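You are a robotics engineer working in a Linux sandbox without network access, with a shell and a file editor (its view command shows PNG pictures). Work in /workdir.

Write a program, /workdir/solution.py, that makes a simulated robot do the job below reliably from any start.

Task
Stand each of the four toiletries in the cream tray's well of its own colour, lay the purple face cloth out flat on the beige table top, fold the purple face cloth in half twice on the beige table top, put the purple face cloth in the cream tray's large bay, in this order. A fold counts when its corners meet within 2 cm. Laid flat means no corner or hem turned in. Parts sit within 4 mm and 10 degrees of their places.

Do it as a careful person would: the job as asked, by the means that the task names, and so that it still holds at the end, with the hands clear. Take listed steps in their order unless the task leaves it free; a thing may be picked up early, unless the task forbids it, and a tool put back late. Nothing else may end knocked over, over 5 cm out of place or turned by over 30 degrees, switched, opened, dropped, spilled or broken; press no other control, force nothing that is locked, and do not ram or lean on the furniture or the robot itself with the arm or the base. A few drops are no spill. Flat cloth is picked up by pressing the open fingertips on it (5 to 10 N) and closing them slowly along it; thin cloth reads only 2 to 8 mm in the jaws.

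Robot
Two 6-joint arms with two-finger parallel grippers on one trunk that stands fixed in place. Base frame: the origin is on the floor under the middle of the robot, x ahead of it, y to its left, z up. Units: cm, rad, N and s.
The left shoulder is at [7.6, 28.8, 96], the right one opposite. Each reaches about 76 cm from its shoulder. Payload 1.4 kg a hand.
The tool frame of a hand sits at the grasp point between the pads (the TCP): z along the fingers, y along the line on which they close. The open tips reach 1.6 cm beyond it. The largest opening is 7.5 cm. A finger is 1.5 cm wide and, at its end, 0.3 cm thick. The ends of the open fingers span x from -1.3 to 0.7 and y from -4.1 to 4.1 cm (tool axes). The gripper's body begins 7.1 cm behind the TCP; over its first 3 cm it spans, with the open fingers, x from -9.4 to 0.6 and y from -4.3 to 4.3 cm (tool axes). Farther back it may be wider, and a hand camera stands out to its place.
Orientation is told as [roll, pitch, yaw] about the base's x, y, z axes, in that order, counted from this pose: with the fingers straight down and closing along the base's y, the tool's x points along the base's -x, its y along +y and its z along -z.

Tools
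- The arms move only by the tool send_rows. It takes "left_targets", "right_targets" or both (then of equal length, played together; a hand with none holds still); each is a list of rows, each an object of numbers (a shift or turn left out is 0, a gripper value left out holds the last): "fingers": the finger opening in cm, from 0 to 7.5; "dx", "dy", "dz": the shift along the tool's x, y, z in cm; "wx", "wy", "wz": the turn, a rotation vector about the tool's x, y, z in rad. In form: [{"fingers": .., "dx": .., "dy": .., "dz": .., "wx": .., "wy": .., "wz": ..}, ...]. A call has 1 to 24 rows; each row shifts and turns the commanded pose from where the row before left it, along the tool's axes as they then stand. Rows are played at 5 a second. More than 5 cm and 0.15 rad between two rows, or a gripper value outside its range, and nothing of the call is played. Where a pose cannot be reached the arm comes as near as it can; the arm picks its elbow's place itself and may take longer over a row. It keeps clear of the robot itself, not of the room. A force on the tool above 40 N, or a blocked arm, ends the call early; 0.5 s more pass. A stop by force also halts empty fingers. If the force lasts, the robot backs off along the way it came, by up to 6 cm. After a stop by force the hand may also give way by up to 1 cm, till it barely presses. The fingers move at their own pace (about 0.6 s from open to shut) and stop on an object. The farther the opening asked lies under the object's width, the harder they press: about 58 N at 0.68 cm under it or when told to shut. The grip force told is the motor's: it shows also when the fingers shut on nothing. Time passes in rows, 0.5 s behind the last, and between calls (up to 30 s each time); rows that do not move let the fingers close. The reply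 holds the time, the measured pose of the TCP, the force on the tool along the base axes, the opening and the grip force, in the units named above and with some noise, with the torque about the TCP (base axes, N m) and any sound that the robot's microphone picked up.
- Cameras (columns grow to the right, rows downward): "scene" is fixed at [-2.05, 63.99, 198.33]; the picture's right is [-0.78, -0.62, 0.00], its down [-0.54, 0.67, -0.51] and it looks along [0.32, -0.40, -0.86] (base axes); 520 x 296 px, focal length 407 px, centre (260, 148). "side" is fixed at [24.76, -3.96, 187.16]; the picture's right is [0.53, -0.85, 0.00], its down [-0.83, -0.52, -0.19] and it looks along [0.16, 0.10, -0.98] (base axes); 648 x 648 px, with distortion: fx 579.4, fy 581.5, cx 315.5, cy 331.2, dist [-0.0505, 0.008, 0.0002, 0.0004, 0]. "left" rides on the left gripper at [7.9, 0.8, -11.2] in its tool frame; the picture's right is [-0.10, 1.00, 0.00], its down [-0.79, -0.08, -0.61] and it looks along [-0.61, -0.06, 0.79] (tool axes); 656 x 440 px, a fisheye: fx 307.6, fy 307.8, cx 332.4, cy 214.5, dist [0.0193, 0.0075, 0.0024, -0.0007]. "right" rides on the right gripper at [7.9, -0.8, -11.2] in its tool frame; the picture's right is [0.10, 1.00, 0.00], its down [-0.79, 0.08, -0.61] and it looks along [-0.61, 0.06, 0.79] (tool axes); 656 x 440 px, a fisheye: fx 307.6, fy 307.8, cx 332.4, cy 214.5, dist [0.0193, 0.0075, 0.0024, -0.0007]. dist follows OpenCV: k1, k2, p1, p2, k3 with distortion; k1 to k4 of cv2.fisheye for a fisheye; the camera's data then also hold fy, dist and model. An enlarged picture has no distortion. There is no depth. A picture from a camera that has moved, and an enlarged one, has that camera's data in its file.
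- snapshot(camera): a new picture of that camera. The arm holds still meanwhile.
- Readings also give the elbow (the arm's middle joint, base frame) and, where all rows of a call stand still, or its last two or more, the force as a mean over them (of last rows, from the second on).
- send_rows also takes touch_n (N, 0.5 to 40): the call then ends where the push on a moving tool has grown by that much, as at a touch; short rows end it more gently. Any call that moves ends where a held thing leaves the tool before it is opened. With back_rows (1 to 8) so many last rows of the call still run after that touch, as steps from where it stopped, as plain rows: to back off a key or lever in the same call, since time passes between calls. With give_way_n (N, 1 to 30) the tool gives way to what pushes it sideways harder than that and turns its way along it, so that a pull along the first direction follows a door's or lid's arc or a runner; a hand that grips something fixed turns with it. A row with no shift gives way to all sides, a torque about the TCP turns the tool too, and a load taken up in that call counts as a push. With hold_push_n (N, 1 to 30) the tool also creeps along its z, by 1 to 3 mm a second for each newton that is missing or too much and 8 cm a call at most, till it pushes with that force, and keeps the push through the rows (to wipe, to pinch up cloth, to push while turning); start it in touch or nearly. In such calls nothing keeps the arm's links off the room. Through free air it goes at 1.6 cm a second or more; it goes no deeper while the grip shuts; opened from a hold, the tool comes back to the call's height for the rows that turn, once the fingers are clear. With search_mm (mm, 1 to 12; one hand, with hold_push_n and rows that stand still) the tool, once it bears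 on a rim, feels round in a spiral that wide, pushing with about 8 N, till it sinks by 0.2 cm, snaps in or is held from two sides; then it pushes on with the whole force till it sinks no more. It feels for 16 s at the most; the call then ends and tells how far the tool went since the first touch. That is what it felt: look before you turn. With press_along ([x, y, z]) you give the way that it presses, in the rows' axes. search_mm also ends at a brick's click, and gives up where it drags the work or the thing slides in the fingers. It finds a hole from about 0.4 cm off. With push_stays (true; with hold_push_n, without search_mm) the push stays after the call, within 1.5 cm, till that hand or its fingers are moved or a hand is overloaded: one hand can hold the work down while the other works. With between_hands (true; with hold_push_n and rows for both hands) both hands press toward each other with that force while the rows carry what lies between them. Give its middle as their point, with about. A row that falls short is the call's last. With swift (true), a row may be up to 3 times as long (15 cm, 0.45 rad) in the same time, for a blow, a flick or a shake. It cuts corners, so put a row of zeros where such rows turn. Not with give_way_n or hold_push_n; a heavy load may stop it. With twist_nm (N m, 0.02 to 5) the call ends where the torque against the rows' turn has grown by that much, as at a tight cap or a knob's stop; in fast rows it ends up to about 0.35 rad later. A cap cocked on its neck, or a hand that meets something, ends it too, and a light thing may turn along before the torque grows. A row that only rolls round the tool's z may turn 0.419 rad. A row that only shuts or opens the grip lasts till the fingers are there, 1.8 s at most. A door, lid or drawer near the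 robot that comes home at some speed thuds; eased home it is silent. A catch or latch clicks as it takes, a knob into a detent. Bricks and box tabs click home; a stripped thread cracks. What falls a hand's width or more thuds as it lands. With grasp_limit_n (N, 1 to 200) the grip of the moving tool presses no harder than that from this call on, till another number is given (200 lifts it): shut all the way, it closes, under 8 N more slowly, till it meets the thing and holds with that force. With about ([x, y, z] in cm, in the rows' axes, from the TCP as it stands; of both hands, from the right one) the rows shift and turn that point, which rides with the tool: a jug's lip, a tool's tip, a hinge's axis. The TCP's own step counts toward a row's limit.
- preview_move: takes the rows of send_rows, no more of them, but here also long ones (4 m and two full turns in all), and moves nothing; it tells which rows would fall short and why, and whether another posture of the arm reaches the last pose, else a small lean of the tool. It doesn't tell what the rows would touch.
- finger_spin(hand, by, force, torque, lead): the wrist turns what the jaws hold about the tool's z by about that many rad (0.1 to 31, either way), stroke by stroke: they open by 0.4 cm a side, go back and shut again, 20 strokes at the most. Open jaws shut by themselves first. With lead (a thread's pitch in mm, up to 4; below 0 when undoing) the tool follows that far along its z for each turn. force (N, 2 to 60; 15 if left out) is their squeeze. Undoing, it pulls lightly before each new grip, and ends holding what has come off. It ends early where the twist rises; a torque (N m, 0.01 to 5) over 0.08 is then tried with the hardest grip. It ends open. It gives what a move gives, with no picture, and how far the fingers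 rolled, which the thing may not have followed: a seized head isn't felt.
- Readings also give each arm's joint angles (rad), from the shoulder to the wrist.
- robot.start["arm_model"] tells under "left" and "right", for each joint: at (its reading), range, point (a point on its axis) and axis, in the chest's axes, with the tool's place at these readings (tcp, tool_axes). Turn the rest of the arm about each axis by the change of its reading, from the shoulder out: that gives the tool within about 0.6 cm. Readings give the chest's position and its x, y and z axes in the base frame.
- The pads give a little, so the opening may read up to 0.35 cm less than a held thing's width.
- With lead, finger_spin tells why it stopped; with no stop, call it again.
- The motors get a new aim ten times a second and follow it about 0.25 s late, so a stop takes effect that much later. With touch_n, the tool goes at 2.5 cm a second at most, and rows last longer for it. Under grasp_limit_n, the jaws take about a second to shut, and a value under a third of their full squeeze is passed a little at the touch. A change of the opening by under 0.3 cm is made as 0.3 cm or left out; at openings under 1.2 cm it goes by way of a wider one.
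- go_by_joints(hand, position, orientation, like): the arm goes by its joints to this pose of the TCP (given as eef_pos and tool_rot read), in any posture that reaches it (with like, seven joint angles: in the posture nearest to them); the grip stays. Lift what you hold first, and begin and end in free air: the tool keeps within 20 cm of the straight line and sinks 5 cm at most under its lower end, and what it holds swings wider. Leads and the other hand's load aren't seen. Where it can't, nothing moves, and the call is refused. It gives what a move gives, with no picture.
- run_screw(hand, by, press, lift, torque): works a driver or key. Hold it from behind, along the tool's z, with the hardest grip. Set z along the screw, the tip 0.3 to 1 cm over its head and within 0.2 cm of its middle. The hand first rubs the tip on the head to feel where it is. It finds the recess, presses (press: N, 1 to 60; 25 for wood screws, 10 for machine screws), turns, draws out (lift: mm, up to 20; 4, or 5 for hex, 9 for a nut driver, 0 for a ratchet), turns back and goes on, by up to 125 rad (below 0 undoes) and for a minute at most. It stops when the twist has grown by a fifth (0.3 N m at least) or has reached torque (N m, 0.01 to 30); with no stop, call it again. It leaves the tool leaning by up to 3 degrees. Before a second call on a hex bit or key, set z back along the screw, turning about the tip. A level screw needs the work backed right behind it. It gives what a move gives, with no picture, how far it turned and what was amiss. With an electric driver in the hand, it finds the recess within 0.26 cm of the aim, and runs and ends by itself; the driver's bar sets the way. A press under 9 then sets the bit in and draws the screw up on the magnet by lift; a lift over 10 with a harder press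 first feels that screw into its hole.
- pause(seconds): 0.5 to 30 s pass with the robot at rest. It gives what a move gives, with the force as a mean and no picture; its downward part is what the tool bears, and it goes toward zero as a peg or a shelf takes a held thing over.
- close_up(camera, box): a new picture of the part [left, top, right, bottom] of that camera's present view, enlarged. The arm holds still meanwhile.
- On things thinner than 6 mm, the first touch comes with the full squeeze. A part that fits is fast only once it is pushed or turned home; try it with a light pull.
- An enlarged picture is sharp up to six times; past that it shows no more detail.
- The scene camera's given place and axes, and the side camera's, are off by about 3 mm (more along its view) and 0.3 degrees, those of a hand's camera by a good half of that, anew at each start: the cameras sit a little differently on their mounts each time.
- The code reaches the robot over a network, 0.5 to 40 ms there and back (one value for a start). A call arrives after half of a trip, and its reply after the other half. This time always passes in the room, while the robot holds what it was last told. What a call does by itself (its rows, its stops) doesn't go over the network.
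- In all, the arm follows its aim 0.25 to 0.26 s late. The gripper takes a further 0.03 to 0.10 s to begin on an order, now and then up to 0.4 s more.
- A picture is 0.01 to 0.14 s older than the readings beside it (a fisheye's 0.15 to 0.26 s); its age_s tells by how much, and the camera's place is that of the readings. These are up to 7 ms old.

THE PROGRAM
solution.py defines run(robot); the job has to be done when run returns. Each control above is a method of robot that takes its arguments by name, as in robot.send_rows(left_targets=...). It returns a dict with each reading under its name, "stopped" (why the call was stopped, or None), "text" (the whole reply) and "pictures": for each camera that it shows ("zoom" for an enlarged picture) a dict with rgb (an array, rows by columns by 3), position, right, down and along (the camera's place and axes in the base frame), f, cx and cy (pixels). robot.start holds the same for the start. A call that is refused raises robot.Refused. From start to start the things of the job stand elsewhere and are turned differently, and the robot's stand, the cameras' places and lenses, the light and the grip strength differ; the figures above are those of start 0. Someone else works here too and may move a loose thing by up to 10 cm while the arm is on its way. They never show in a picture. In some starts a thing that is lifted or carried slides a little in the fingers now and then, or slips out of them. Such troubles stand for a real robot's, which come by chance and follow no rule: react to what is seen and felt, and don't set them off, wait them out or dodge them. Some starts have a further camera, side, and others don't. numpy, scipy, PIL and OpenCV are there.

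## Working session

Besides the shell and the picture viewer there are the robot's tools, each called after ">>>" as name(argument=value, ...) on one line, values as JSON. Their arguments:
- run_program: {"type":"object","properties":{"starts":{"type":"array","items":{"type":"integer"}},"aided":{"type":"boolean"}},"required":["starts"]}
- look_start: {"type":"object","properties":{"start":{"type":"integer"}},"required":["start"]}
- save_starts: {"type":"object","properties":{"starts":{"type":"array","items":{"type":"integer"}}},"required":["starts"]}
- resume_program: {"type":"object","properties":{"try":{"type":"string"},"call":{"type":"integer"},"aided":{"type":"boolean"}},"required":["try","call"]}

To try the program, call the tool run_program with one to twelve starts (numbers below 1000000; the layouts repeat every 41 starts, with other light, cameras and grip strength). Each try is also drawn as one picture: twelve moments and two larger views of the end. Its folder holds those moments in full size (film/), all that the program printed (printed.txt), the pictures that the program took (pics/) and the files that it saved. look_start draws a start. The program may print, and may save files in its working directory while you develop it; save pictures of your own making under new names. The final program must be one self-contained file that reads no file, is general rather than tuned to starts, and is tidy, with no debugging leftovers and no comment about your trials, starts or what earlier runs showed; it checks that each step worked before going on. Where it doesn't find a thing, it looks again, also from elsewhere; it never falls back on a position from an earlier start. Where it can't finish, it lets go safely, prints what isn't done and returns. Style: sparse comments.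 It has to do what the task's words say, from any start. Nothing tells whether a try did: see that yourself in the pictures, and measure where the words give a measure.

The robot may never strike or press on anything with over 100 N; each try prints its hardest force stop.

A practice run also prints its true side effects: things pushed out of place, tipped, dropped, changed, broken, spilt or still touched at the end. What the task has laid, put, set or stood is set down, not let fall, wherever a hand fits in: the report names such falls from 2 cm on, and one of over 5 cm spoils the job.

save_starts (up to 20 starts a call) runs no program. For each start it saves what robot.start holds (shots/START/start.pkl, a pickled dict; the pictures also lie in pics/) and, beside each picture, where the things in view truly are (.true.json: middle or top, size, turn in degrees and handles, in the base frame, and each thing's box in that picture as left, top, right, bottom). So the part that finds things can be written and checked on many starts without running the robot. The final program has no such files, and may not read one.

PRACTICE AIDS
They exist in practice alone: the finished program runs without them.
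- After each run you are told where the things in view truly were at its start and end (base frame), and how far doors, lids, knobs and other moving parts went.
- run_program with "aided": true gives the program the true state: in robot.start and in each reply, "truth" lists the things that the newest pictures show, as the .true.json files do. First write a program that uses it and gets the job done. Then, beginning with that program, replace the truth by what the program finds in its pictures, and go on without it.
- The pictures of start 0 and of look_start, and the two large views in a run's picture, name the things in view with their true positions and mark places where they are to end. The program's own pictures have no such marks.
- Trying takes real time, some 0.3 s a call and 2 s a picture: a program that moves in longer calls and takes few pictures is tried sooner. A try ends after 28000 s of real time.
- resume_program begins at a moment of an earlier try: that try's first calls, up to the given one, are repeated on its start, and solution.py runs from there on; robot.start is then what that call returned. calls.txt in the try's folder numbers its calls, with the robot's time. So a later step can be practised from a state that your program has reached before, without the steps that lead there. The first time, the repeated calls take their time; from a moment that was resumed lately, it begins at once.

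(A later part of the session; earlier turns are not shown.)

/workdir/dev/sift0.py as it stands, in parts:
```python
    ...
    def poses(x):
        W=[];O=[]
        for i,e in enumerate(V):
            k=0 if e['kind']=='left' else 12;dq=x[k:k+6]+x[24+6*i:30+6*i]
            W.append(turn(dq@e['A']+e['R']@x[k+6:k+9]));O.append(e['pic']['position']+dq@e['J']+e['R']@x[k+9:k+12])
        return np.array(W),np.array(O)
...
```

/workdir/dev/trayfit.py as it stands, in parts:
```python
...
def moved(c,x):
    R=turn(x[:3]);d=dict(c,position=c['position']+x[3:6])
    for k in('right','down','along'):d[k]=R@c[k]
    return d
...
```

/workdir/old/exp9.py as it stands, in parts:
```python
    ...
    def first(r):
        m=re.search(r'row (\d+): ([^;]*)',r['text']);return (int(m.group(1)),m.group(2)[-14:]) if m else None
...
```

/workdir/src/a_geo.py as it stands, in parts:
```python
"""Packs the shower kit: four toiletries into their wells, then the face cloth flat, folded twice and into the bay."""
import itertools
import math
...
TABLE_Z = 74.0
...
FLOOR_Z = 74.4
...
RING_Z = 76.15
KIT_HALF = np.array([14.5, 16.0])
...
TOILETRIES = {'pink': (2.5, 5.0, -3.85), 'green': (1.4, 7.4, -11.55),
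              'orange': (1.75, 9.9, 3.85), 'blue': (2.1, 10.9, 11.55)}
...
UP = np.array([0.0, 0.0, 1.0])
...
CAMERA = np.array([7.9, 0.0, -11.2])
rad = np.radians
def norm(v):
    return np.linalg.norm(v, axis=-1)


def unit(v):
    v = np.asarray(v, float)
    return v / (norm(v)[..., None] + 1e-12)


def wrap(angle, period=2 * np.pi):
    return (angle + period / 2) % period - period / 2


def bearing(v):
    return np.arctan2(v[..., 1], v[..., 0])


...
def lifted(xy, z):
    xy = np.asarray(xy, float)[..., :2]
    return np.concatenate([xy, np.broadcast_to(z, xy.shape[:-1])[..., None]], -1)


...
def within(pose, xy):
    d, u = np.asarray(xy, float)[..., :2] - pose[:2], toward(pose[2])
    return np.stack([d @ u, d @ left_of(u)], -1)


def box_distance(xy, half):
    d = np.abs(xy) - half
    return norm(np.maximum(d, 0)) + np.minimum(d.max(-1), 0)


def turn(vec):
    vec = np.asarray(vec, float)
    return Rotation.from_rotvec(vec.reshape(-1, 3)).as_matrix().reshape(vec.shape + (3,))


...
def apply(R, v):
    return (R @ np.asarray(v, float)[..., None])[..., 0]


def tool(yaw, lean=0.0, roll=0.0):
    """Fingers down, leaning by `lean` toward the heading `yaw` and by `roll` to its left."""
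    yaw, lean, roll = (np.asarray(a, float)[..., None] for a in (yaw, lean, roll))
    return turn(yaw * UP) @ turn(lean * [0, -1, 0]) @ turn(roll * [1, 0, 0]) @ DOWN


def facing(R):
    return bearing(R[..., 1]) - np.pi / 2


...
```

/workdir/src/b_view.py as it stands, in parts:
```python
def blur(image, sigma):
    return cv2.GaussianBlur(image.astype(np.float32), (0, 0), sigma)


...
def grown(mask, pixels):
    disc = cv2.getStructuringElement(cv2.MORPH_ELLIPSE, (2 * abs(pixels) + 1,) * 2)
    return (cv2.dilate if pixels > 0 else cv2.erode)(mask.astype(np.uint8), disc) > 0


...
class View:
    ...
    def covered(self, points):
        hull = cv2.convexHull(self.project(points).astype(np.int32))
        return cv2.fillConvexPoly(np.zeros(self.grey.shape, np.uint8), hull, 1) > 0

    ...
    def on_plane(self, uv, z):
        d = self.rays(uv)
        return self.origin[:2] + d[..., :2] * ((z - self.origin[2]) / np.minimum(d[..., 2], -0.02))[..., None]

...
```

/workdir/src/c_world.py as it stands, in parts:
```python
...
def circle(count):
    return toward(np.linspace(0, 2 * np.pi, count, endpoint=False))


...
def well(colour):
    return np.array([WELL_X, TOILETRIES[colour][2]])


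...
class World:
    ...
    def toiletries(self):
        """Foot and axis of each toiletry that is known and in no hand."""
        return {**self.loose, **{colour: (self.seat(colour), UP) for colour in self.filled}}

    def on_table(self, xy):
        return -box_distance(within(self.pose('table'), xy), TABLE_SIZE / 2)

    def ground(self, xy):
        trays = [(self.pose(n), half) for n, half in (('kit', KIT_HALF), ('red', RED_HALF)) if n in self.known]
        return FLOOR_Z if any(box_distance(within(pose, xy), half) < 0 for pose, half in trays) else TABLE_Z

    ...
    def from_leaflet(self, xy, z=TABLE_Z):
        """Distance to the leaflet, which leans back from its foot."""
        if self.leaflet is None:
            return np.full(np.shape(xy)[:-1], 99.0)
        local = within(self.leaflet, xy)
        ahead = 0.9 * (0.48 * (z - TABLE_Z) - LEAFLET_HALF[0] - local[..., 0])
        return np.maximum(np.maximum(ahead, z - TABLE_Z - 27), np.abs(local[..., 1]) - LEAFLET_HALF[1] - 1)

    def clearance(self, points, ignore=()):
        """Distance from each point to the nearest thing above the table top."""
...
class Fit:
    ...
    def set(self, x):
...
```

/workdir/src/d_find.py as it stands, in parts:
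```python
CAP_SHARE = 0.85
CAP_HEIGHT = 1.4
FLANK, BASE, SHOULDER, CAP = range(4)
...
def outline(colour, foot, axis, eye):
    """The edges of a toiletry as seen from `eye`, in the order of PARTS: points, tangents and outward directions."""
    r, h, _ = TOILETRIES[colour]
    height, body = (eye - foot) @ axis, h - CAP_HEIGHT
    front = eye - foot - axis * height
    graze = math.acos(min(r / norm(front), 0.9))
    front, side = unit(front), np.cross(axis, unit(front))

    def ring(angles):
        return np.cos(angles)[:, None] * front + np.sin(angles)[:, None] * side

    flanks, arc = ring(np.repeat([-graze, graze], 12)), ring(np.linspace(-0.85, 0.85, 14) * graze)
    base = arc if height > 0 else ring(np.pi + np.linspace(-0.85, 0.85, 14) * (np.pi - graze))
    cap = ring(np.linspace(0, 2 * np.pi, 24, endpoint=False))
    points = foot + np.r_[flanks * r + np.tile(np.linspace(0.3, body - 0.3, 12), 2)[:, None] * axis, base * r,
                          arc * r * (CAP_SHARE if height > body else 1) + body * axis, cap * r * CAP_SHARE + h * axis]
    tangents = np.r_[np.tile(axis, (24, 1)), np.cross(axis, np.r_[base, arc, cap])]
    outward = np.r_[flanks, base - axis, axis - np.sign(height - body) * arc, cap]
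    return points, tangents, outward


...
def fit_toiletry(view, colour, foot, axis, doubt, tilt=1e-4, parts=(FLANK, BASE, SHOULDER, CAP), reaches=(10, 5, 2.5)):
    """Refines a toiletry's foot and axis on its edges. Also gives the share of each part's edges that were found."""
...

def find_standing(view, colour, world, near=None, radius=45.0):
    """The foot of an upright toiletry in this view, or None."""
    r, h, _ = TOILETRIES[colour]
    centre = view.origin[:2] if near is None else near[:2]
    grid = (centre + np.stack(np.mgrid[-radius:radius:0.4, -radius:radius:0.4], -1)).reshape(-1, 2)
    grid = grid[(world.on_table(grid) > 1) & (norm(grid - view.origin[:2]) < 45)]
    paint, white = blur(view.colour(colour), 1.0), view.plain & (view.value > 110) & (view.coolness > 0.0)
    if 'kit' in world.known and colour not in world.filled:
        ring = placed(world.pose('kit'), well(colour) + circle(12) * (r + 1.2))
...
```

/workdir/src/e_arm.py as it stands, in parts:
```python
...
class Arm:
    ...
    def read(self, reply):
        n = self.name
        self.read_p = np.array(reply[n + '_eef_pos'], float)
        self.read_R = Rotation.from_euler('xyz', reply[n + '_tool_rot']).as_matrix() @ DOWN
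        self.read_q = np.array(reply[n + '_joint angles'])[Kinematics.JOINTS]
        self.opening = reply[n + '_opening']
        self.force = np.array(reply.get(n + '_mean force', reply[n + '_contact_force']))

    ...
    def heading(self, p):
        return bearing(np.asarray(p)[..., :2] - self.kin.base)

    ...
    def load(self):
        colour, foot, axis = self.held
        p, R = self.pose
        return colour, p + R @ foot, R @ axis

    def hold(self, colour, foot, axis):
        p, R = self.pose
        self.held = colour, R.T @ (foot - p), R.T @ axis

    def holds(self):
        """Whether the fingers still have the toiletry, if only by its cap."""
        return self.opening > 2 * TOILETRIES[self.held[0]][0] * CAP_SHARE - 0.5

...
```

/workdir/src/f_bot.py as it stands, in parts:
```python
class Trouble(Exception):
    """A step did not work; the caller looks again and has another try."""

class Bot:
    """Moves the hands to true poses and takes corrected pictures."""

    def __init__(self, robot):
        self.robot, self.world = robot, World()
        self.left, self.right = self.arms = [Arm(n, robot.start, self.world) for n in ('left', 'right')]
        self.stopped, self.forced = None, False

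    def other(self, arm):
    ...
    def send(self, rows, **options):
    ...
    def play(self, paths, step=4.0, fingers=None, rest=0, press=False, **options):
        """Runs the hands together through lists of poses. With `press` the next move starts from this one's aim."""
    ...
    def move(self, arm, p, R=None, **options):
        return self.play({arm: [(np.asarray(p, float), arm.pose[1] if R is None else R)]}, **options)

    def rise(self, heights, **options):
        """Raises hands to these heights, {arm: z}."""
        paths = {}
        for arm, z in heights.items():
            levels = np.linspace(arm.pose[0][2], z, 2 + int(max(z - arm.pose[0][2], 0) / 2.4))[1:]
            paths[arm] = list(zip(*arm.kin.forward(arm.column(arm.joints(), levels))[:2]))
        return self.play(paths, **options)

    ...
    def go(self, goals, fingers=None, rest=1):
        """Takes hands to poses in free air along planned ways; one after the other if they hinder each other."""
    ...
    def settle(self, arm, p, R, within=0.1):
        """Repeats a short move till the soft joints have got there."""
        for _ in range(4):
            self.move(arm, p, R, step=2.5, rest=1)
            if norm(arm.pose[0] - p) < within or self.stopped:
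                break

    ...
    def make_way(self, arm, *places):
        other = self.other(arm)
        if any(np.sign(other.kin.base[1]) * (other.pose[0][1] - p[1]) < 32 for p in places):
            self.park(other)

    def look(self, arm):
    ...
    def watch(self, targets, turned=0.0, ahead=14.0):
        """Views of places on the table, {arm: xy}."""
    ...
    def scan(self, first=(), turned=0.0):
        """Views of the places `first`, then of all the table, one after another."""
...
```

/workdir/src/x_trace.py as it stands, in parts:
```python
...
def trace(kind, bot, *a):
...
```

```bash
cd /workdir && python3 - <<'EOF'
p='src/d_find.py';s=open(p).read()
s=s.replace("CAP_HEIGHT = 1.4","CAP_HEIGHT = 1.45").replace("* axis, base * r,","* axis, base * r + 0.08 * axis,")
s=s[:s.index('def find_standing')]+'''def likeness(view, colour, paint, feet, axes):
    """How well the colours of the view suit a toiletry at each of these poses."""
    r, h, _ = TOILETRIES[colour]
    top, white = h - CAP_HEIGHT, (view.saturation < 0.3) & (view.value > 60) & (view.coolness > -0.05)
    feet, axes = feet[:, None], axes[:, None]
    front = unit(np.cross(axes, np.cross(view.origin - feet, axes)))

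    def seen(image, ahead, aside, up):
        ahead, aside, up = (np.array(a, float)[:, None] for a in np.broadcast_arrays(ahead, aside, up))
        return np.nan_to_num(view.at(image, feet + front * ahead + np.cross(axes, front) * aside + axes * up)).mean(1)

    a = np.tile([-1.0, -0.5, 0, 0.5, 1.0], 3)
    body = seen(paint, r * np.cos(a), r * np.sin(a), np.repeat([0.4, top - 1.0, top - 0.3], 5))
    spill = seen(paint, [0, 0, 0, 0, r + 0.3, 0.8 * r, 0], np.array([-1, 1, -1, 1, 0, 0, 0]) * (r + 0.7), [1, 1, top, top, -0.6, h - 0.4, h])
    cap = seen(white, *(circle(8) * 0.55 * r).T, h)
    return np.where(body > 0.2, body + 0.4 * cap - spill, 0)


def find_toiletry(view, colour, world, near=None, radius=45.0, lying=False):
    """Foot and axis of an upright (or else a lying) toiletry in this view, or None."""
    r, h, _ = TOILETRIES[colour]
    paint = blur(view.colour(colour), 1.0)
    if 'kit' in world.known and colour not in world.filled:
        ring = world.seat(colour)[:2] + circle(12) * (r + 1.2)
        paint[view.covered(np.r_[lifted(ring, FLOOR_Z), lifted(ring, RING_Z)])] = 0
    centre = view.origin[:2] if near is None else near[:2]
    grid = (centre + np.stack(np.mgrid[-radius:radius:0.4, -radius:radius:0.4], -1)).reshape(-1, 2)
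    grid = grid[(world.on_table(grid) > 0.5) & (norm(grid - view.origin[:2]) < 45)]
    grid = grid[world.from_leaflet(grid) > 0]
    if not len(grid):
        return None
    shoulder = h - CAP_HEIGHT - 0.5
    probes = lifted(grid, TABLE_Z + r) if lying else lifted(grid + r * unit(view.origin[:2] - grid), FLOOR_Z + shoulder)
    keep = np.nan_to_num(view.at(grown(paint > 0.3, 3 if lying else 8), probes)) > 0
    if not keep.any():
        return None
    if lying:
        probes, axes = probes[keep][::keep.sum() // 800 + 1], lifted(circle(36), 0)
        feet, axes = (probes[:, None] - shoulder * axes).reshape(-1, 3), np.tile(axes, (len(probes), 1))
    else:
        feet = lifted(grid[keep][::keep.sum() // 20000 + 1], FLOOR_Z)
        axes = np.tile(UP, (len(feet), 1))
    score, fits = likeness(view, colour, paint, feet, axes), []
    for _ in range(8 if lying else 3):
        k = score.argmax()
        if score[k] < 0.55:
            break
        start = lifted(feet[k], world.ground(feet[k]) + r * lying)
        foot, axis, shares = fit_toiletry(view, colour, start, axes[k], (1.0, 1.0, 0.2), 0.08 if lying else 0.005)
        view.dbg2 = score[k], *shares
        if shares[:CAP].sum() > 0.9 and shares.sum() > 1.5:
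            fits.append((shares.sum() + shares[FLANK] + score[k], foot, axis))
        score[(norm(feet - feet[k]) < 2) & (axes @ axes[k] > 0.9)] = 0
    if not fits:
        return None
    _, foot, axis = max(fits, key=lambda f: f[0])
    return (foot, axis) if lying else (foot + (axis - UP) * (h - 3), UP)


def is_seated(view, colour, world):
    """Whether the toiletry is seen standing on the floor of its well."""
    seat = world.seat(colour)
    fits = [fit_toiletry(view, colour, seat + up * UP, UP, (0.3, 0.3, 0.3), 0.01, (FLANK, SHOULDER, CAP)) for up in (0, RING_Z - FLOOR_Z)]
    foot, _, shares = max(fits, key=lambda f: f[2].sum() + f[2][SHOULDER])
    trace('seated', None, colour, foot - seat, shares)
    return shares.sum() > 0.9 and norm((foot - seat)[:2]) < 1.0 and foot[2] < seat[2] + 0.9
'''
open(p,'w').write(s)
EOF
cat > src/g_toiletries.py <<'EOF'


def grip_length(colour):
    return max(TOILETRIES[colour][1] - 3.0, 3.7)


def upright(axis):
    return axis[2] > 0.8


class Toiletries:
    """Finds the four toiletries and stands them in their wells."""

    def __init__(self, bot):
        self.bot, self.world = bot, bot.world
        self.cloth = np.zeros((0, 2))
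        self.lost_at, self.failures = {}, collections.Counter()

    def missing(self):
        held = {arm.held[0] for arm in self.bot.arms if arm.held}
        return set(TOILETRIES) - set(self.world.toiletries()) - held

    def note(self, view, lying=False):
        world = self.world
        for colour in sorted(self.missing() | {c for c, (_, axis) in world.loose.items() if upright(axis)}):
            found = find_toiletry(view, colour, world)
            if found is None and lying and colour not in world.loose:
                found = find_toiletry(view, colour, world, lying=True)
            if found is not None:
                world.loose[colour] = found
        v, u = np.nonzero(grown(view.colour('purple'), -4)[::4, ::4])
        xy = view.on_plane(np.c_[u, v] * 4.0, TABLE_Z + 1)
        self.cloth = np.r_[self.cloth, xy[(world.on_table(xy) > 0) & (norm(xy - view.origin[:2]) < 45)][::5]]

    def survey(self):
        bot, world, left, right = self.bot, self.world, self.bot.left, self.bot.right
        bot.move(right, right.pose[0] + [-5, 0, 1])
        bot.play({left: [(np.array([26, 26, 98.0]), tool(0.0)), (np.array([21, 45, 98.0]), tool(0.0))],
                  right: [(np.array([19, -33, 98.0]), tool(0.0)), (np.array([20, -22, 98.0]), tool(0.4))]}, rest=2)
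        for arm in bot.arms:
            self.note(bot.look(arm))
        for turned, ahead in ((0.0, 13), (-0.8, 14), (0.8, 16)):
            targets = {arm: world.pose(name)[:2] if name in world.known else before_it
                       for arm, name, before_it in ((left, 'kit', [42, 45]), (right, 'red', [34, -12]))}
            for view in bot.watch(targets, turned, ahead):
                self.note(view)

    def hunt(self):
        """Looks over the table from place after place till everything is found."""
        for turned in (0.0, 0.7, -0.7):
            views = self.bot.scan([self.lost_at[c] for c in sorted(self.missing()) if c in self.lost_at], turned)
            while self.missing() or 'kit' not in self.world.known:
                view = next(views, None)
                if view is None:
                    break
                self.note(view, lying=True)
        if self.missing() or 'kit' not in self.world.known:
            raise Hopeless('not found: ' + (', '.join(f'the {c} toiletry' for c in sorted(self.missing())) or 'the cream tray'))

    def stances(self, arm, colour, goal, leans, feet, spare):
        """For each way of holding the toiletry (the fingers' angle to its axis, its foot in tool axes)
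        the cost and the best pose of the hand when the toiletry is at `goal`."""
        foot, axis = goal
        if upright(axis):
            frame, spins = turn(arm.heading(foot) * UP), rad(np.arange(-135, 136, 15))
        else:
            frame, spins = turn(bearing(axis) * UP) @ turn([0, math.acos(axis[2]), 0]), np.array([0, np.pi])
        R = frame @ tool(*np.meshgrid(spins, leans))
        p, opening = foot - apply(R, feet[:, None]), min(2 * TOILETRIES[colour][0] + spare, 7.5)
        gap = arm.room(p, R, opening, [colour], 0.95)
        for up, elbow in ((3, 0.88), (7, 0.72)):
            if (gap > 0.15).any():
                gap[gap > 0.15] = np.minimum(gap[gap > 0.15], arm.room(p[gap > 0.15] + up * UP, R[gap > 0.15], opening, [colour], elbow))
        slant = np.arccos(np.clip(-R[..., 2, 2], -1, 1))
        cost = 1.5 / (np.clip(gap, 0.15, 2.0) + 0.3) + 0.3 * np.abs(wrap(facing(R) - arm.heading(foot)))
        cost = np.where((gap > 0.15) & (slant < 1.0), cost + 0.7 * np.abs(slant - 0.2) + 6 * np.maximum(slant - 0.55, 0), np.inf)
        best = np.arange(len(leans)), cost.argmin(1)
        return cost[best], p[best], R[best]

    def plans(self, arm, colour, goals):
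        """For each goal (cost, the hand's pose at the pick) for carrying the toiletry there."""
        at, r = self.world.loose[colour], TOILETRIES[colour][0]
        if upright(at[1]):
            leans, grip, deep = rad(np.arange(0, 56, 5)), grip_length(colour), 0.0
        else:
            leans, grip, deep = rad(np.r_[-140:-34:5, 35:141:5]), grip_length(colour) - 0.6, max(2.3 - r, 0)
        feet = np.c_[grip * np.sin(leans), 0 * leans, grip * np.cos(leans) + deep]
        cost, p, R = self.stances(arm, colour, at, leans, feet, 2.4)
        k = np.nonzero(np.isfinite(cost))[0]
        for goal in goals if len(k) else []:
            total = cost[k] + self.stances(arm, colour, goal, leans[k], feet[k], 1.2)[0]
            yield total.min() + 0.7 * self.failures[colour, arm.name], goal, (p[k[total.argmin()]], R[k[total.argmin()]])

    def bare_places(self, colour, near=(34, 6)):
        """Places between the arms with nothing about them, the best first."""
        world = self.world
        xy = np.stack(np.mgrid[29:53:3.0, -18:32:3.0], -1).reshape(-1, 2)
        room = np.minimum(world.clearance(lifted(xy, 75.0), [colour]), world.on_table(xy))
        room = np.minimum(room, box_distance(within(world.pose('kit'), xy), KIT_HALF))
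        if len(self.cloth):
            room = np.minimum(room, norm(xy[:, None] - self.cloth).min(1))
        cost, places = np.where(room > 4, norm(xy - near) / 10 - np.minimum(room, 10), np.inf), []
        while len(places) < 4 and np.isfinite(cost.min()):
            places.append(xy[cost.argmin()])
            cost[norm(xy - places[-1]) < 5] = np.inf
        return places

    def options(self, colour):
        """(cost, goal, grasp, arm): into the well, else to a place that both arms reach, else laid more handily."""
        foot, axis = self.world.loose[colour]
        r, h, _ = TOILETRIES[colour]
        arms = [arm for arm in self.bot.arms if norm(foot[:2] - arm.kin.base) < 72]
        spots = [xy for xy in self.bare_places(colour) if not upright(axis) or norm(xy - foot[:2]) > 7]
        found = []
        for arm in arms:
            if upright(axis):
                found += [(*plan, arm) for plan in self.plans(arm, colour, [(self.world.seat(colour), UP)])]
            if not any(option[0] < 3.5 for option in found):
                found += [(cost + 2.2, *rest, arm) for cost, *rest in self.plans(arm, colour, [(lifted(xy, TABLE_Z), UP) for xy in spots])]
        if not upright(axis) and not any(np.isfinite(option[0]) for option in found):
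            for arm, xy in itertools.product(arms, spots[:2]):
                goals = [(lifted(xy - a * h / 2, TABLE_Z + r), lifted(a, 0)) for a in circle(12)]
                found += [(cost + 6 + 3 * goal[1][:2] @ unit(xy - arm.kin.base), goal, grasp, arm) for cost, goal, grasp in self.plans(arm, colour, goals)]
        return [option for option in found if np.isfinite(option[0])]

    def choose(self):
        options = [(cost + 0.3 * rank, colour, *rest) for rank, colour in enumerate(TOILETRIES) if colour in self.world.loose
                   for cost, *rest in self.options(colour)]
        if not options:
            self.world.loose.clear()
            raise Trouble('no toiletry can be reached')
        return min(options, key=lambda option: option[0])[1:]

    def lose(self, colour, xy):
        self.world.loose.pop(colour, None)
        self.world.filled.discard(colour)
        self.lost_at[colour] = xy[:2]

    def pick(self, arm, colour, grasp):
        bot, world = self.bot, self.world
        (r, h, _), (foot, axis), (p, R) = TOILETRIES[colour], world.loose[colour], grasp
        wide = min(2 * r + 2.4, 7.5)
        bot.go({arm: (lifted(p, foot[2] + (h + 3.5 if upright(axis) else r + 4.5)), R)}, fingers=wide, rest=2)
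        seen = find_toiletry(bot.look(arm), colour, world, foot, 14, not upright(axis))
        if seen is None:
            self.lose(colour, foot)
            raise Trouble(f'the {colour} one is not where it was')
        world.loose[colour] = seen
        if norm((seen[0] - foot)[:2]) > 1.5 or seen[1] @ axis < 0.97:
            raise Trouble(f'the {colour} one has moved')
        swing = turn(np.cross(axis, seen[1]) * UP)
        p, R = seen[0] + swing @ (p - foot), swing @ R
        if not bot.play({arm: [(lifted(p, arm.pose[0][2] - 0.7), R), (p, R)]}, step=2.0, rest=1):
            raise Trouble(f'met something at the {colour} one')
        if norm(arm.pose[0] - p) > 0.2:
            bot.settle(arm, p, R, 0.2)
        bot.grip([arm], 2 * r * CAP_SHARE - 0.9, rest=3)
        if abs(arm.opening - 2 * r + 0.1) > 0.45:
            bot.grip([arm], 7.5 if arm.opening > 2 * r else wide, rest=2)
            self.lose(colour, foot)
            raise Trouble(f'the fingers did not close on the {colour} one')
        arm.hold(colour, seen[0] + ((arm.pose[0] - seen[0] - seen[1] * grip_length(colour)) @ R[:, 1]) * R[:, 1], seen[1])
        del world.loose[colour]

    def measure(self, arm, view):
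        """Finds how the toiletry sits in the fingers; it may have slid or swung in them."""
        colour, foot, axis = arm.load()
        if not arm.holds():
            raise Trouble(f'the {colour} one has left the fingers')
        p, R = arm.pose
        fits = []
        for slid, swung in itertools.product((0, 0.7, 1.4, 2.1, -0.7), (0, -0.12, 0.12)):
            swing = turn(swung * R[:, 1])
            fit = fit_toiletry(view, colour, p + swing @ (foot - p) - slid * UP, swing @ axis, [0.3, 0.3, 0.3], 0.05, (FLANK, BASE, SHOULDER))
            fits.append((fit[2].sum() - 0.15 * norm(fit[0] - foot), *fit))
            if fits[0][3][[BASE, SHOULDER]].min() > 0.7 and fits[0][3][FLANK] > 0.3:
                break
        score, foot, axis, shares = max(fits, key=lambda f: f[0])
        trace('load', self.bot, arm, view, foot, axis, shares)
        if score > 1.0:
            arm.hold(colour, foot, axis)

    @staticmethod
    def has_slid(arm, view):
        colour, foot, axis = arm.load()
        seen, _, shares = fit_toiletry(view, colour, foot, axis, [0.2, 0.2, 0.2], 0.002, (FLANK, SHOULDER))
        trace('slid', None, seen - foot, shares)
        return not arm.holds() or shares[SHOULDER] < 0.3 or norm(seen - foot) > 0.3

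    def stance(self, arm, goal):
        """The best axes for the hand that brings its load to `goal`, or None."""
        colour, foot, axis = arm.held
        cost, _, R = self.stances(arm, colour, goal, np.array([math.atan2(-axis[0], -axis[2])]), foot[None], 1.2)
        return R[0] if np.isfinite(cost[0]) else None

    @staticmethod
    def bringing(arm, foot, axis, R):
        """The tool pose nearest to the axes R at which the load has this foot and axis."""
        now = R @ arm.held[2]
        R = turn(unit(np.cross(now, axis)) * math.acos(min(now @ axis, 1.0))) @ R
        return foot - R @ arm.held[1], R

    def gate(self, arm, colour, R):
        """A pose near the well from which the camera sees its ring clear of the toiletry's foot."""
        r, seat = TOILETRIES[colour][0], self.world.seat(colour)
        sight = unit(R @ (arm.held[1] - CAMERA))
        across_sight = unit(np.cross(np.cross(sight, UP), sight))
        for up in (4.5, 6.5, 9, 12):
            shift = max(0.8 - (2 * r + 0.5) * sight[2] - (up - 1.75) * norm(sight[:2]), 0)
            pose = self.bringing(arm, seat + up * UP + shift * across_sight, UP, R)
            if arm.room(*pose, arm.opening, elbow=0.72, flying=True) > 0.7:
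                return pose
        return self.bringing(arm, seat + 5.5 * UP, UP, R)

    def lower(self, arm, foot, axis, R):
        """Sets the load down; tells whether it got all the way."""
        self.bot.move(arm, *self.bringing(arm, foot + 0.5 * UP, axis, R), step=1.0, press=True)
        self.bot.move(arm, *self.bringing(arm, foot - 0.5 * UP, axis, R), step=0.5, rest=1, press=True)
        return arm.load()[1][2] < foot[2] + 0.7

    def feel_for_well(self, arm, seat):
        down = arm.read_R.T @ -UP
        self.bot.send({arm: [{}] * 3}, hold_push_n=7, search_mm=6, press_along=down.tolist())
        arm.aim = None
        return arm.load()[1][2] < seat[2] + 0.7

    def let_go(self, arm):
        colour, foot, axis = arm.load()
        r, h, _ = TOILETRIES[colour]
        self.bot.move(arm, arm.pose[0] - 0.1 * UP)
        self.bot.grip([arm], 2 * r + 1.2, rest=2)
        arm.held = None
        self.bot.rise({arm: foot[2] + (h + 3.5 if upright(axis) else r + 4.5)}, step=2.5, rest=2)
        return self.bot.look(arm)

    def line_up(self, arm, colour, R):
        """Brings the load just over its ring; False if it has slid in the fingers or the tray has moved."""
        bot, world = self.bot, self.world
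        bot.go({arm: self.bringing(arm, world.seat(colour) + 3.6 * UP, UP, R)}, rest=0)
        for _ in range(3):
            goal = lifted(world.seat(colour), RING_Z + 0.7)
            bot.settle(arm, *self.bringing(arm, goal, UP, R), 0.07)
            if self.has_slid(arm, bot.look(arm)) or norm((world.seat(colour) - goal)[:2]) > 1.2:
                return False
            if norm((arm.load()[1] - world.seat(colour))[:2]) < 0.1:
                break
        return True

    def insert(self, arm):
        bot, world, colour = self.bot, self.world, arm.held[0]
        for attempt in range(5):
            seat = world.seat(colour)
            R = self.stance(arm, (seat, UP))
            if R is None:
                break
            bot.make_way(arm, seat)
            bot.go({arm: self.gate(arm, colour, R)}, rest=2)
            view = bot.look(arm)
            self.measure(arm, view)
            if 'kit' not in view.confirms and attempt % 2 == 0:
                bot.watch({arm: world.pose('kit')[:2]})
                continue
            if norm(world.seat(colour) - seat) > 2 or not (self.line_up(arm, colour, R) or attempt == 4):
                continue
            if self.lower(arm, world.seat(colour), UP, R) or self.feel_for_well(arm, world.seat(colour)):
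                world.filled.add(colour)
                if not is_seated(self.let_go(arm), colour, world):
                    self.check_wells([colour])
                return
            bot.rise({arm: arm.pose[0][2] + 2})
        raise Trouble(f'the {colour} one does not go into its well')

    def set_down(self, arm, goal):
        (foot, axis), colour = goal, arm.held[0]
        R = self.stance(arm, goal)
        if R is None:
            raise Trouble(f'the {colour} one cannot be set down there')
        self.bot.make_way(arm, foot)
        self.bot.go({arm: self.bringing(arm, foot + 3 * UP, axis, R)}, rest=2)
        self.measure(arm, self.bot.look(arm))
        self.lower(arm, foot, axis, R)
        self.world.loose[colour] = goal
        seen = find_toiletry(self.let_go(arm), colour, self.world, foot, 5, not upright(axis))
        self.world.loose[colour] = seen or goal

    def put_aside(self, arm):
        """Sets the load down on a bare place, upright if the hold allows it."""
        colour, _, axis = arm.load()
        r, h, _ = TOILETRIES[colour]
        spots = self.bare_places(colour)
        goals = [(lifted(xy, TABLE_Z), UP) for xy in spots]
        goals += [(lifted(xy - a * h / 2, TABLE_Z + r), lifted(a, 0)) for xy in spots for a in circle(12)]
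        goal = next((goal for goal in goals if self.stance(arm, goal) is not None), None)
        if goal is None:
            raise Trouble(f'no place to set the {colour} one down')
        self.set_down(arm, goal)

    def check_wells(self, colours):
        """Looks at the wells from up to three sides, and takes a toiletry that none shows seated for lost."""
        for turned in (0.0, 0.9, -0.9):
            if colours:
                view, = self.bot.watch({self.bot.left: np.mean([self.world.seat(c)[:2] for c in colours], 0)}, turned, 15)
                colours = [c for c in colours if not is_seated(view, c, self.world)]
        for colour in colours:
            self.lose(colour, self.world.seat(colour))
        return not colours

    def step(self):
        """Does the next thing; True once all four stand in their wells."""
        for arm in self.bot.arms:
            if arm.held and not arm.holds():
                self.lose(arm.held[0], arm.pose[0])
                arm.held = None
            elif arm.held:
                self.put_aside(arm)
        if len(self.world.filled) == len(TOILETRIES):
            return self.check_wells(sorted(TOILETRIES))
        self.hunt()
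        colour, goal, grasp, arm = self.choose()
        trace('carry', self.bot, colour, arm.name, goal[0], goal[1], np.degrees(np.arccos(-grasp[1][2, 2])))
        self.failures[colour, arm.name] += 1
        self.bot.make_way(arm, grasp[0], goal[0])
        self.pick(arm, colour, grasp)
        if norm(goal[0] - self.world.seat(colour)) < 3:
            self.insert(arm)
        else:
            self.set_down(arm, goal)
        self.failures[colour, arm.name] -= 1
        return False
EOF
sed -i 's/^import itertools/import collections\nimport itertools/' src/a_geo.py
python3 - <<'EOF'
p='/workdir/src/f_bot.py';s=open(p).read()
s=s.replace('''class Bot:''','''class Hopeless(Exception):
    """Further tries would not help."""


class Bot:''')
open(p,'w').write(s)
p='/workdir/src/g_toiletries.py';s=open(p).read()
s=s.replace('''        self.failures[colour, arm.name] += 1
        self.bot.make_way(arm, grasp[0], goal[0])
        self.pick(arm, colour, grasp)
        if norm(goal[0] - self.world.seat(colour)) < 3:
''','''        to_well = norm(goal[0] - self.world.seat(colour)) < 1
        self.failures[colour, arm.name] += 1
        self.bot.make_way(arm, grasp[0], goal[0])
        self.pick(arm, colour, grasp)
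        if to_well:
''')
open(p,'w').write(s)
EOF
```

```text
(no output)
```

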